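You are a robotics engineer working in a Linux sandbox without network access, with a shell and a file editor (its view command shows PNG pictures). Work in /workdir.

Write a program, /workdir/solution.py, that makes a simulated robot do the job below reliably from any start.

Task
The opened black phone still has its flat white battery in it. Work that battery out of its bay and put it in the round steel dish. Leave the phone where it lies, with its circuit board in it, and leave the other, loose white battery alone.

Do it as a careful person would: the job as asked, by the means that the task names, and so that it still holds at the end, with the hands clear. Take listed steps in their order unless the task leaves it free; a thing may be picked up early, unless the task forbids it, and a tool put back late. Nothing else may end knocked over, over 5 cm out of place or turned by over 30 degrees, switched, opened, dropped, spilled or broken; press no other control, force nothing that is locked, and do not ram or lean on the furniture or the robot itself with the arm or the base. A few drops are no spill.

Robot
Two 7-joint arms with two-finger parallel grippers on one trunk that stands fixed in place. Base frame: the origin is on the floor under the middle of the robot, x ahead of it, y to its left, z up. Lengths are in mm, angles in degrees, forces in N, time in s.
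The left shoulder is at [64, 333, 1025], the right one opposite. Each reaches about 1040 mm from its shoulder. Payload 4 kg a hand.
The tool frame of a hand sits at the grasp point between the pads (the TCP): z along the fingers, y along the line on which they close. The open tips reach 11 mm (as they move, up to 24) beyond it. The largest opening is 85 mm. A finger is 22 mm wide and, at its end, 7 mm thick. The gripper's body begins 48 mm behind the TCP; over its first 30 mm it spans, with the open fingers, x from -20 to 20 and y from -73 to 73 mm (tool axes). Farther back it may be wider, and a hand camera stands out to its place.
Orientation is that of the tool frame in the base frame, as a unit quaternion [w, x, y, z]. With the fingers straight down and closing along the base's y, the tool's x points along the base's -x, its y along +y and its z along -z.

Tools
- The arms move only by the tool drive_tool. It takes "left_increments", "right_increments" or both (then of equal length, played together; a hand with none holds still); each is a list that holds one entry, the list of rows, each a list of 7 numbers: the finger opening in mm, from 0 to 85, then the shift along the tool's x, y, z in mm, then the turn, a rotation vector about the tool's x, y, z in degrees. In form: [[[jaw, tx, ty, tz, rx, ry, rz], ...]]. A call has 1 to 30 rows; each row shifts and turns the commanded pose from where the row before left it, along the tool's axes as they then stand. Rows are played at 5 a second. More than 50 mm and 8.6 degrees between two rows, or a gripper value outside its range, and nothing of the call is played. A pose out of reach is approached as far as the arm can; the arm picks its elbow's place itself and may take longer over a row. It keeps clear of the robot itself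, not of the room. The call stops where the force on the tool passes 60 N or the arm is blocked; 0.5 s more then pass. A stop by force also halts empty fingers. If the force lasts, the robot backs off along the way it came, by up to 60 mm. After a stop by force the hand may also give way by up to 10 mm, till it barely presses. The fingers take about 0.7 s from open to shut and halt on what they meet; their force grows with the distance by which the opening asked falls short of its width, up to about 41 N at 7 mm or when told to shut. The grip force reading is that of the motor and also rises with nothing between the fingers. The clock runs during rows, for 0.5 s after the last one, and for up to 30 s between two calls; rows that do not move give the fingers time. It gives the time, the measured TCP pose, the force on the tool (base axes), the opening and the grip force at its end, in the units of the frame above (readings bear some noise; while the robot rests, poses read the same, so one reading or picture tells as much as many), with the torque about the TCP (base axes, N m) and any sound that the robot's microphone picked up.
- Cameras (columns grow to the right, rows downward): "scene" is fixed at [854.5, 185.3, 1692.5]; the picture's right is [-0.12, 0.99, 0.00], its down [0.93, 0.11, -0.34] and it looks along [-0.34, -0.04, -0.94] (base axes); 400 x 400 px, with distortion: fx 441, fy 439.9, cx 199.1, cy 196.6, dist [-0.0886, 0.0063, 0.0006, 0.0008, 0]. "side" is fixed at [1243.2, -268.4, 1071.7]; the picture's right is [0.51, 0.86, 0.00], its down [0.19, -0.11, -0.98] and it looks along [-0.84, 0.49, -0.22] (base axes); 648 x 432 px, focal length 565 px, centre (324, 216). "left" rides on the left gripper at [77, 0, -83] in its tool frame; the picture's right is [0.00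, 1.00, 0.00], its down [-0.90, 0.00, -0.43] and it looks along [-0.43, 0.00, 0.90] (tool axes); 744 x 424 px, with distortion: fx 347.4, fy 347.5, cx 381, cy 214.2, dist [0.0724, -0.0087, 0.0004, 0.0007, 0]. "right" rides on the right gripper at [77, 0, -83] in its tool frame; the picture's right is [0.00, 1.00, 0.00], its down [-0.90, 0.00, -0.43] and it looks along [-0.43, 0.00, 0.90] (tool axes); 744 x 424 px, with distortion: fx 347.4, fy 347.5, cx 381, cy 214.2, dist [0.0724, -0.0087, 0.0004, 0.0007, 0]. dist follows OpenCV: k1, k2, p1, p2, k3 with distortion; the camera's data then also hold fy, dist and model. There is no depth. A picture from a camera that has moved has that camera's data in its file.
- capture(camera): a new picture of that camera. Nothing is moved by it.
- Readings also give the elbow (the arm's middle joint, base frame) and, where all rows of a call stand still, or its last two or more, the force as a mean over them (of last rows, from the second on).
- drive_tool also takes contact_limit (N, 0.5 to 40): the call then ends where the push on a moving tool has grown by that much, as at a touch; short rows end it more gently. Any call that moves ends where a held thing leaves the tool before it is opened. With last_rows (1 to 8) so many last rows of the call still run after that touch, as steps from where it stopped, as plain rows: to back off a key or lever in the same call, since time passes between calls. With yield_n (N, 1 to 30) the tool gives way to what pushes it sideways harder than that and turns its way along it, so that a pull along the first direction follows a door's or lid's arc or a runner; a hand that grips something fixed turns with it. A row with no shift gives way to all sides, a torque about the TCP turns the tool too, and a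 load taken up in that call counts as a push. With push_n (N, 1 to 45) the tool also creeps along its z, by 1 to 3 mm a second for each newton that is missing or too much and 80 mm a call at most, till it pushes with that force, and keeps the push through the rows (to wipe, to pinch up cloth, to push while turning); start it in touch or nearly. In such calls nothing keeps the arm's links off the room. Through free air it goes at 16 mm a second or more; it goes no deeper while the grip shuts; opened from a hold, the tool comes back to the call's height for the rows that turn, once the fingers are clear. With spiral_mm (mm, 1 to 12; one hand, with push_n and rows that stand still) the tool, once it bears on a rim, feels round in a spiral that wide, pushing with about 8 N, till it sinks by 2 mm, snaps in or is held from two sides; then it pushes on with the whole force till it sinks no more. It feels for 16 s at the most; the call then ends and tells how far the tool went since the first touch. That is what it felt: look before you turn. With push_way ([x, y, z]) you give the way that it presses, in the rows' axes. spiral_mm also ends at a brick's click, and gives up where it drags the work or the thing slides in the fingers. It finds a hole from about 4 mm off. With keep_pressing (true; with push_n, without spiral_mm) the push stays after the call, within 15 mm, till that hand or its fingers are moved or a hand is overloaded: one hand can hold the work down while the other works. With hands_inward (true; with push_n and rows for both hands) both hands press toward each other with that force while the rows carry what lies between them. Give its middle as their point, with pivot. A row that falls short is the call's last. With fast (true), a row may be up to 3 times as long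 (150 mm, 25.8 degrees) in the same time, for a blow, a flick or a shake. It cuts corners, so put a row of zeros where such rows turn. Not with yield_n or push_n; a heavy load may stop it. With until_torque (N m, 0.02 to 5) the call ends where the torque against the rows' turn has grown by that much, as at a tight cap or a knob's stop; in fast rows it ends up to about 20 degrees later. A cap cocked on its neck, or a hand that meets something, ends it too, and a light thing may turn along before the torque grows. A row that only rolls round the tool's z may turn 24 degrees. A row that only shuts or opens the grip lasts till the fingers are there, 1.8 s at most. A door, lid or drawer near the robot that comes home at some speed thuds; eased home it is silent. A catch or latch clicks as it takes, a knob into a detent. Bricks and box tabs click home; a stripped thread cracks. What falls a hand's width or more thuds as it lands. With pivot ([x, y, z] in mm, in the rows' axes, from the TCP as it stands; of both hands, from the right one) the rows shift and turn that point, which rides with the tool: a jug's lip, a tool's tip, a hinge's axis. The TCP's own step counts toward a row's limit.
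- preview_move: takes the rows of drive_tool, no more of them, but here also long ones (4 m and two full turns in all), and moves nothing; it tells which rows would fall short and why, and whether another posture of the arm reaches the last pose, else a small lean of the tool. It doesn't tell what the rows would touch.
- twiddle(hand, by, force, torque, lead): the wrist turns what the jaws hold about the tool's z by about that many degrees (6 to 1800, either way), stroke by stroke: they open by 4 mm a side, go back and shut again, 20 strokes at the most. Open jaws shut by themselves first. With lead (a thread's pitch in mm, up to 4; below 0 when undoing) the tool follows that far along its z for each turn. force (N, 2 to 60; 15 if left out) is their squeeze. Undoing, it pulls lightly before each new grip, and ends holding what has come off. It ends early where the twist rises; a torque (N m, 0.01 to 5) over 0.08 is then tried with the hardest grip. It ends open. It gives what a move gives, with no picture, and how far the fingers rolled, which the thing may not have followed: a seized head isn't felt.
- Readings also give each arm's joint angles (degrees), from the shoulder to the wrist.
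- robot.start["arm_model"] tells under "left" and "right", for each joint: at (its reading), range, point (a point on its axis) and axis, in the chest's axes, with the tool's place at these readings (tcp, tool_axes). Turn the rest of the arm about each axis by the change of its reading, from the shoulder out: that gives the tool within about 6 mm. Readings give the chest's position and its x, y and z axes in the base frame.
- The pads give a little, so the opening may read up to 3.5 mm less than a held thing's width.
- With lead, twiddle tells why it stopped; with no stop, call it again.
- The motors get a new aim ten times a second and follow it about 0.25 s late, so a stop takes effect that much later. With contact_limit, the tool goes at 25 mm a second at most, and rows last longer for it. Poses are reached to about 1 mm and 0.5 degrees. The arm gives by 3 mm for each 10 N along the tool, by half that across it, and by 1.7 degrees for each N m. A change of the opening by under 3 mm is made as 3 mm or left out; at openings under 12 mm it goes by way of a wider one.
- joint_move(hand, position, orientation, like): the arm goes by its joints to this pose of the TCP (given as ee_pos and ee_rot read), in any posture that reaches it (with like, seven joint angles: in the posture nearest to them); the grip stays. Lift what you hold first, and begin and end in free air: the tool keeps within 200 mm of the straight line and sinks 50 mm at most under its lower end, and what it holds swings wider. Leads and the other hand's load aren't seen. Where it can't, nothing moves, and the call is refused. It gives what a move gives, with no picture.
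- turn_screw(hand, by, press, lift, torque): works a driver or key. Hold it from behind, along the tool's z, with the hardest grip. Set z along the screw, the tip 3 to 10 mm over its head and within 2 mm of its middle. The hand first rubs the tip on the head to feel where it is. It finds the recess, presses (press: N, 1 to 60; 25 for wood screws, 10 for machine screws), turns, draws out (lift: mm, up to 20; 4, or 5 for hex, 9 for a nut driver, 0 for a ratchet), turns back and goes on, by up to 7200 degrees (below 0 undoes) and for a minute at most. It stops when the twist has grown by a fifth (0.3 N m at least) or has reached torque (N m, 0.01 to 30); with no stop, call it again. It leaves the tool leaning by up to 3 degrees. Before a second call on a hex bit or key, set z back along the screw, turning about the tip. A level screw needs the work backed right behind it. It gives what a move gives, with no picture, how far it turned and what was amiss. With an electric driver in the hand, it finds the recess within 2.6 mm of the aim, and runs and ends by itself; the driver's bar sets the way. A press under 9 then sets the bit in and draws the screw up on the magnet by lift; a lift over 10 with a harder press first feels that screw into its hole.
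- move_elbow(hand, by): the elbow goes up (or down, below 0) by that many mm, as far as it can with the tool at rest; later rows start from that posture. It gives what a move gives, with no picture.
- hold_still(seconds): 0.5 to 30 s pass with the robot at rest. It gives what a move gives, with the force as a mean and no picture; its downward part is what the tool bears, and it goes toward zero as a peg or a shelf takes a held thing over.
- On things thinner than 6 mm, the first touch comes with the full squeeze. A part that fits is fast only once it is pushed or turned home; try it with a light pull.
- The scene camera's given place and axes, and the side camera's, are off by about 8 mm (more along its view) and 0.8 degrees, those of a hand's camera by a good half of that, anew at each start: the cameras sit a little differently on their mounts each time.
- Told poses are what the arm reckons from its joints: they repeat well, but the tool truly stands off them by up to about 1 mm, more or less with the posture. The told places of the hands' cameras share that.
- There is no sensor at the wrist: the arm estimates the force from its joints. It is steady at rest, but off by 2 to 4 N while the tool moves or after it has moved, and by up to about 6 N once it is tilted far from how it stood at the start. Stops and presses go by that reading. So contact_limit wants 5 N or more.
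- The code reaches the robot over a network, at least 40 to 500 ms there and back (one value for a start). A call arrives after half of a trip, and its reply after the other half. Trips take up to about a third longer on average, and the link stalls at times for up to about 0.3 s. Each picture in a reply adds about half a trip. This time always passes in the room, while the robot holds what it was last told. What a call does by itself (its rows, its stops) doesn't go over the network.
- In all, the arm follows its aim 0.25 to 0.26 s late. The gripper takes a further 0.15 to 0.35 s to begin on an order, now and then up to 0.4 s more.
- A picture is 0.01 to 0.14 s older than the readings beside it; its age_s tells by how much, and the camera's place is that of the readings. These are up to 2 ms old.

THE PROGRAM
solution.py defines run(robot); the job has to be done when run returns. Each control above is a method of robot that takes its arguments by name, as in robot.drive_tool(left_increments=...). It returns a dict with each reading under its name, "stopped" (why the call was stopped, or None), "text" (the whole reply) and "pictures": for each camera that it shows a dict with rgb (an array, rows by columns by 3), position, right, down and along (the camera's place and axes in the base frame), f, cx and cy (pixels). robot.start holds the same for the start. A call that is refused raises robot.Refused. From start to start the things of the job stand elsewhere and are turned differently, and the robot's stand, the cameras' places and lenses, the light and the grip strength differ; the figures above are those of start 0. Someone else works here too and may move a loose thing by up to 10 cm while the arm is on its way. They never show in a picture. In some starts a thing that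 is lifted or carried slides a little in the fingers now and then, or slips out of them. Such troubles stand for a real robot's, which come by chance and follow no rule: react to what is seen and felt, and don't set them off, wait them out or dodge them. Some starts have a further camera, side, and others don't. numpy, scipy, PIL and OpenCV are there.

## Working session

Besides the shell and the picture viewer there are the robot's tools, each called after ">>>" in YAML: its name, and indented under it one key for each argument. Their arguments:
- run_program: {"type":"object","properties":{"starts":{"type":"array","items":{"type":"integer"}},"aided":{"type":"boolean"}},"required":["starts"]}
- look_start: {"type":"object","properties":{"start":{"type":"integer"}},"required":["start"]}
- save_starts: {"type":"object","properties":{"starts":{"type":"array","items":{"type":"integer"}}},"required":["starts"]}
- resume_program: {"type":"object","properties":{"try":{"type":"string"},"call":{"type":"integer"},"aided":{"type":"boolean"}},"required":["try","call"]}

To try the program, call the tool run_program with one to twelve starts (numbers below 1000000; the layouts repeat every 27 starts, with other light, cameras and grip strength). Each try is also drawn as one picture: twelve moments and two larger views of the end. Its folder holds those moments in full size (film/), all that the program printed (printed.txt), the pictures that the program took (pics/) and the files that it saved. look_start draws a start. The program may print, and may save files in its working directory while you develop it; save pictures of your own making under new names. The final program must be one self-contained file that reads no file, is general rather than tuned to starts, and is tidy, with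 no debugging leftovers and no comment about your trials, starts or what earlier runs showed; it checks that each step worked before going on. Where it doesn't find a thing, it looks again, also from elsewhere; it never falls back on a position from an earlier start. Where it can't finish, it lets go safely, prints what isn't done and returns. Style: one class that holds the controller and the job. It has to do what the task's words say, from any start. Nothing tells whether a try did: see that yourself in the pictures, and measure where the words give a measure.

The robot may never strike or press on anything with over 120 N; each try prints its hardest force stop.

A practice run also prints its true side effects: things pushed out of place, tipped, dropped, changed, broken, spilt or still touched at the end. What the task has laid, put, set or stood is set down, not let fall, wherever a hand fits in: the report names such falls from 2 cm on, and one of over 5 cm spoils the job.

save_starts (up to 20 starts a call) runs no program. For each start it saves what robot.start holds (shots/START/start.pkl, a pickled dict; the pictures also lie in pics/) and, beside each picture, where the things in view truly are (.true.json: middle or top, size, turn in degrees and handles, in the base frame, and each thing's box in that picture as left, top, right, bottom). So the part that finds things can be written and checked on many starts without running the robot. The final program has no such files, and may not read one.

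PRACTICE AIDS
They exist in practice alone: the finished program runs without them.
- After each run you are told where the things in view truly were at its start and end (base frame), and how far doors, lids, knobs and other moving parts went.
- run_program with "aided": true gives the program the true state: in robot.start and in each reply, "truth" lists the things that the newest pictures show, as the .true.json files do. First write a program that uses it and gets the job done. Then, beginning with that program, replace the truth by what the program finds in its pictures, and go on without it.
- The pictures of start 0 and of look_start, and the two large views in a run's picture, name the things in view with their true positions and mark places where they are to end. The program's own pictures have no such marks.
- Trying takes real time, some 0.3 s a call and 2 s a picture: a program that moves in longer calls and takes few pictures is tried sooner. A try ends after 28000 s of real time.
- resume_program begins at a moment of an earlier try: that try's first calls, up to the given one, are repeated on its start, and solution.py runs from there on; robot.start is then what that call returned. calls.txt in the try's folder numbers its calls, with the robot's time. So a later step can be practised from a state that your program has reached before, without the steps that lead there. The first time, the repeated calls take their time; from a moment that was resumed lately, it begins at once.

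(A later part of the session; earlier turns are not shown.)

```bash
cd /workdir; cmp solution.py dev/job.py && cmp solution.py runs/056_start1050/solution.py && cmp solution.py runs/054_start1024/solution.py && echo same; grep -c "slipped" runs/05[456]*/printed.txt | grep -v ":0"; echo starts with slips: $(grep -l slipped runs/05[456]*/printed.txt | wc -l) slips: $(cat runs/05[456]*/printed.txt | grep -c slipped); cat runs/05[456]*/printed.txt | sort | uniq -c; python - <<'E'
import glob
from PIL import Image, ImageDraw
fs=sorted(glob.glob('runs/05[456]_*/film.png'))
W=Image.new('RGB',(7*260,4*260))
for i,f in enumerate(fs):
    im=Image.open(f).convert('RGB')
    im=im.crop((1020,400,1220,600)).resize((260,260),Image.LANCZOS)
    ImageDraw.Draw(im).text((3,3),f.split('start')[1][:4],fill='yellow')
    W.paste(im,(i%7*260,i//7*260))
W.save('view/final_ends.png')
E
```

```text
same
runs/054_start1027/printed.txt:1
runs/054_start1028/printed.txt:1
runs/054_start1030/printed.txt:3
runs/055_start1036/printed.txt:1
runs/055_start1040/printed.txt:4
runs/055_start1043/printed.txt:1
runs/056_start1047/printed.txt:2
runs/056_start1050/printed.txt:1
starts with slips: 8 slips: 14
     27 The battery lies in the dish.
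      1 Trying again: the battery slipped out over the dish.
     13 Trying again: the battery slipped out.
      1 Trying again: the fingers did not get hold of the battery.
```

View /workdir/view/final_ends.png

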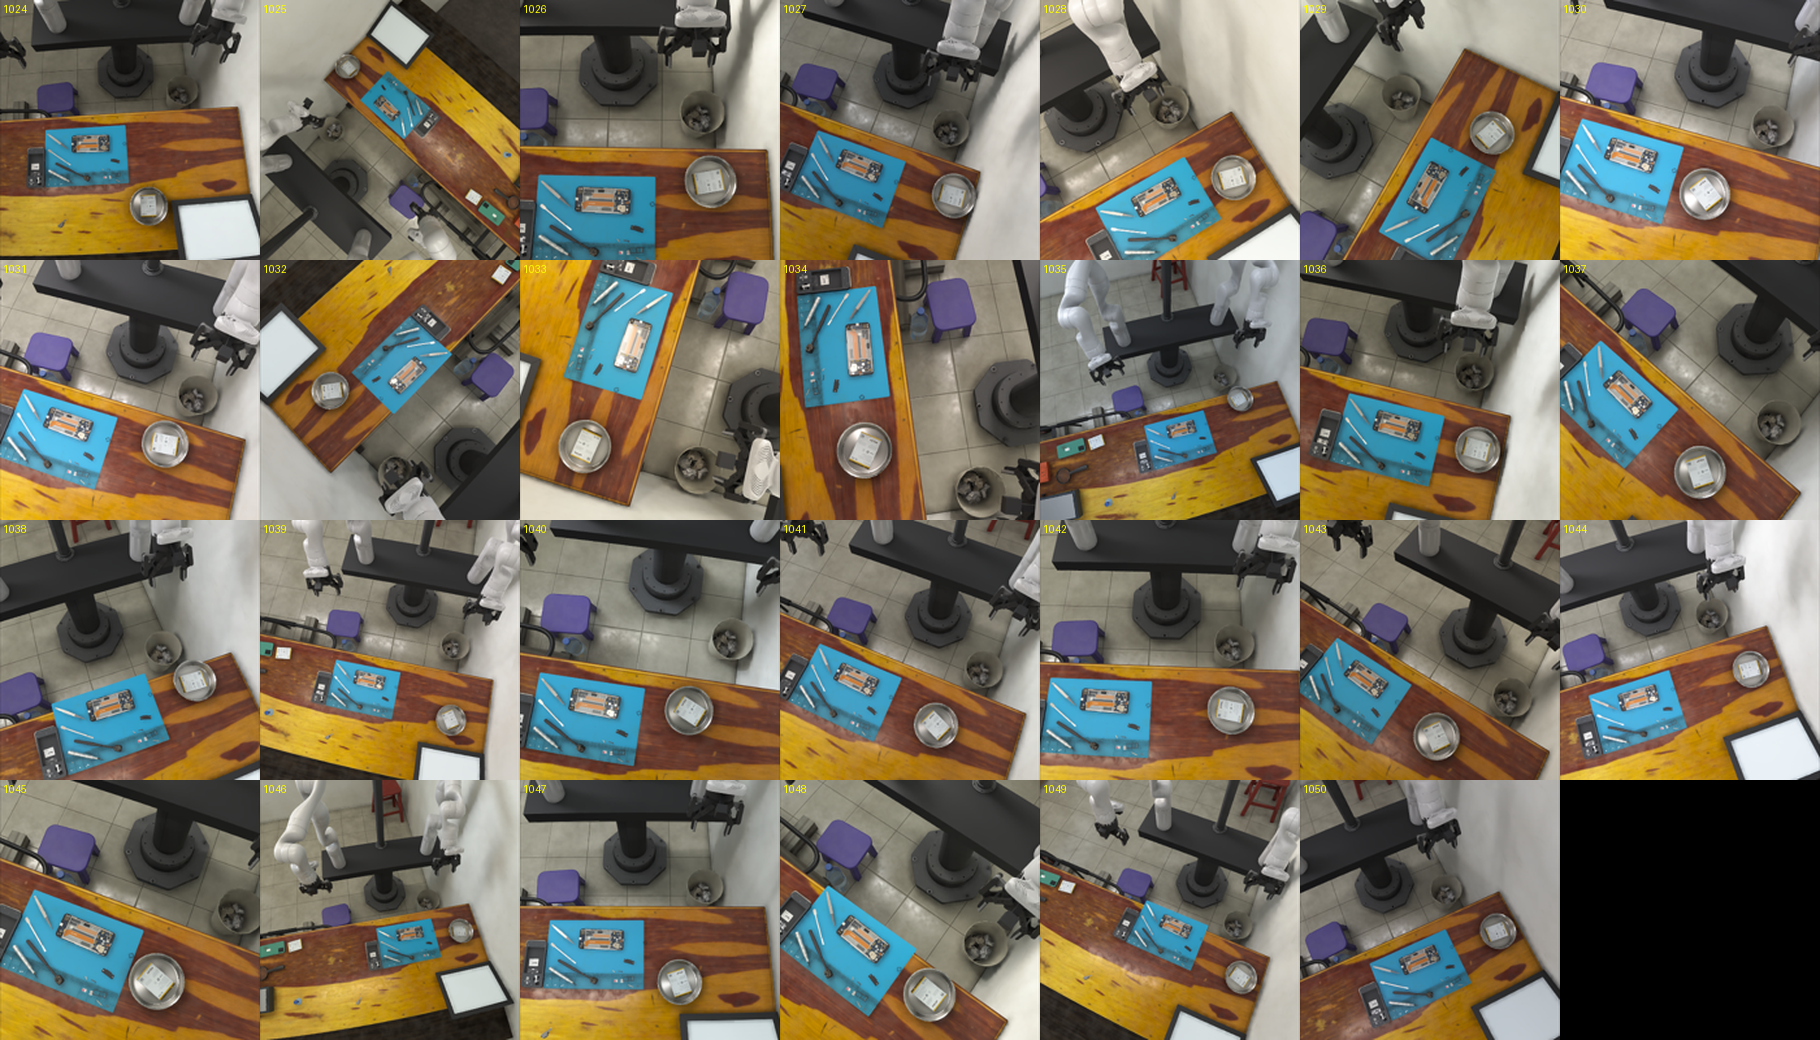

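View /workdir/runs/055_start1040/film.png

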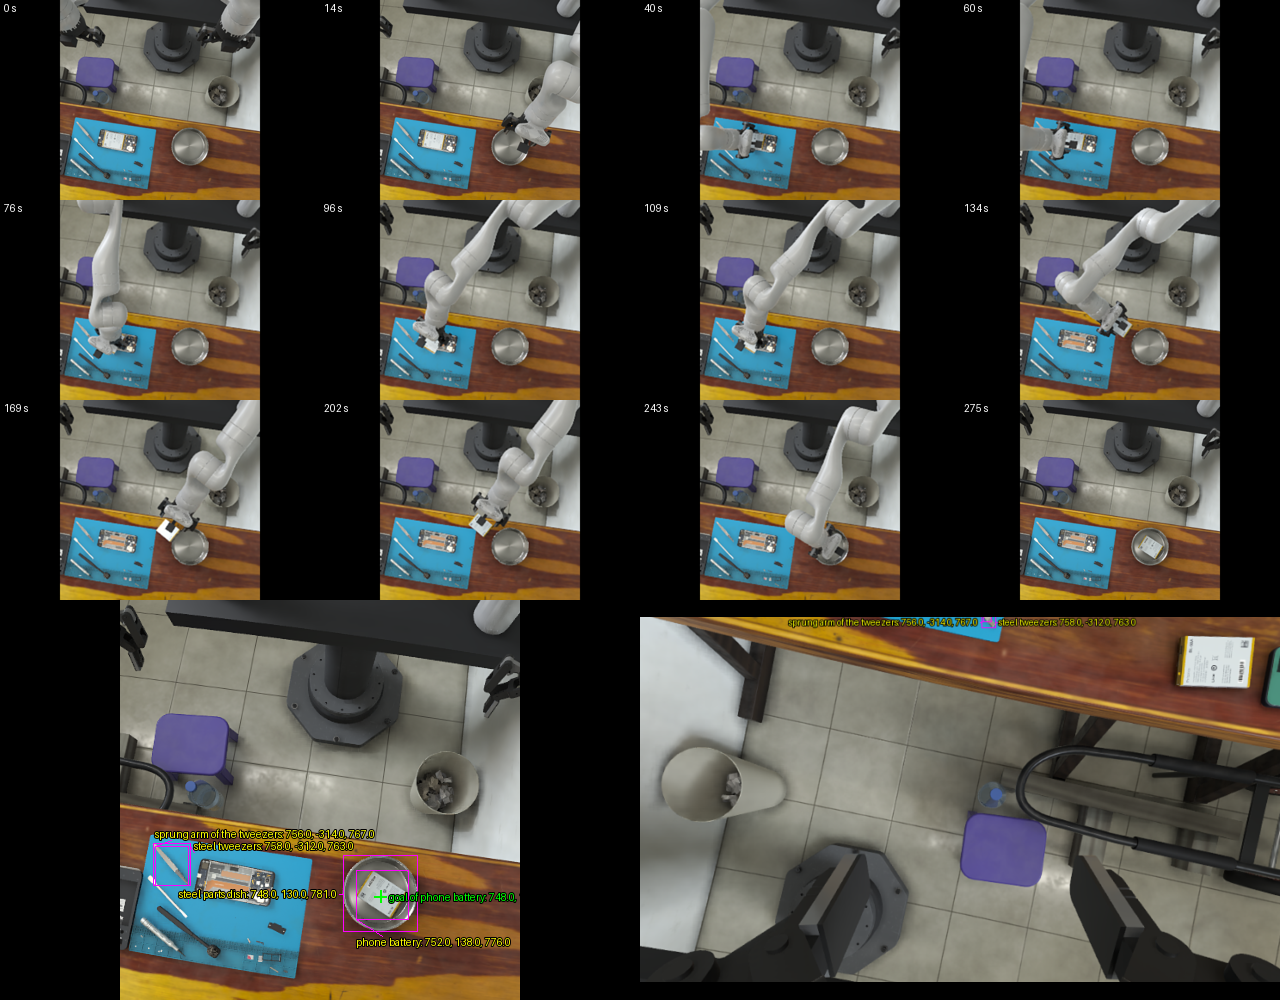

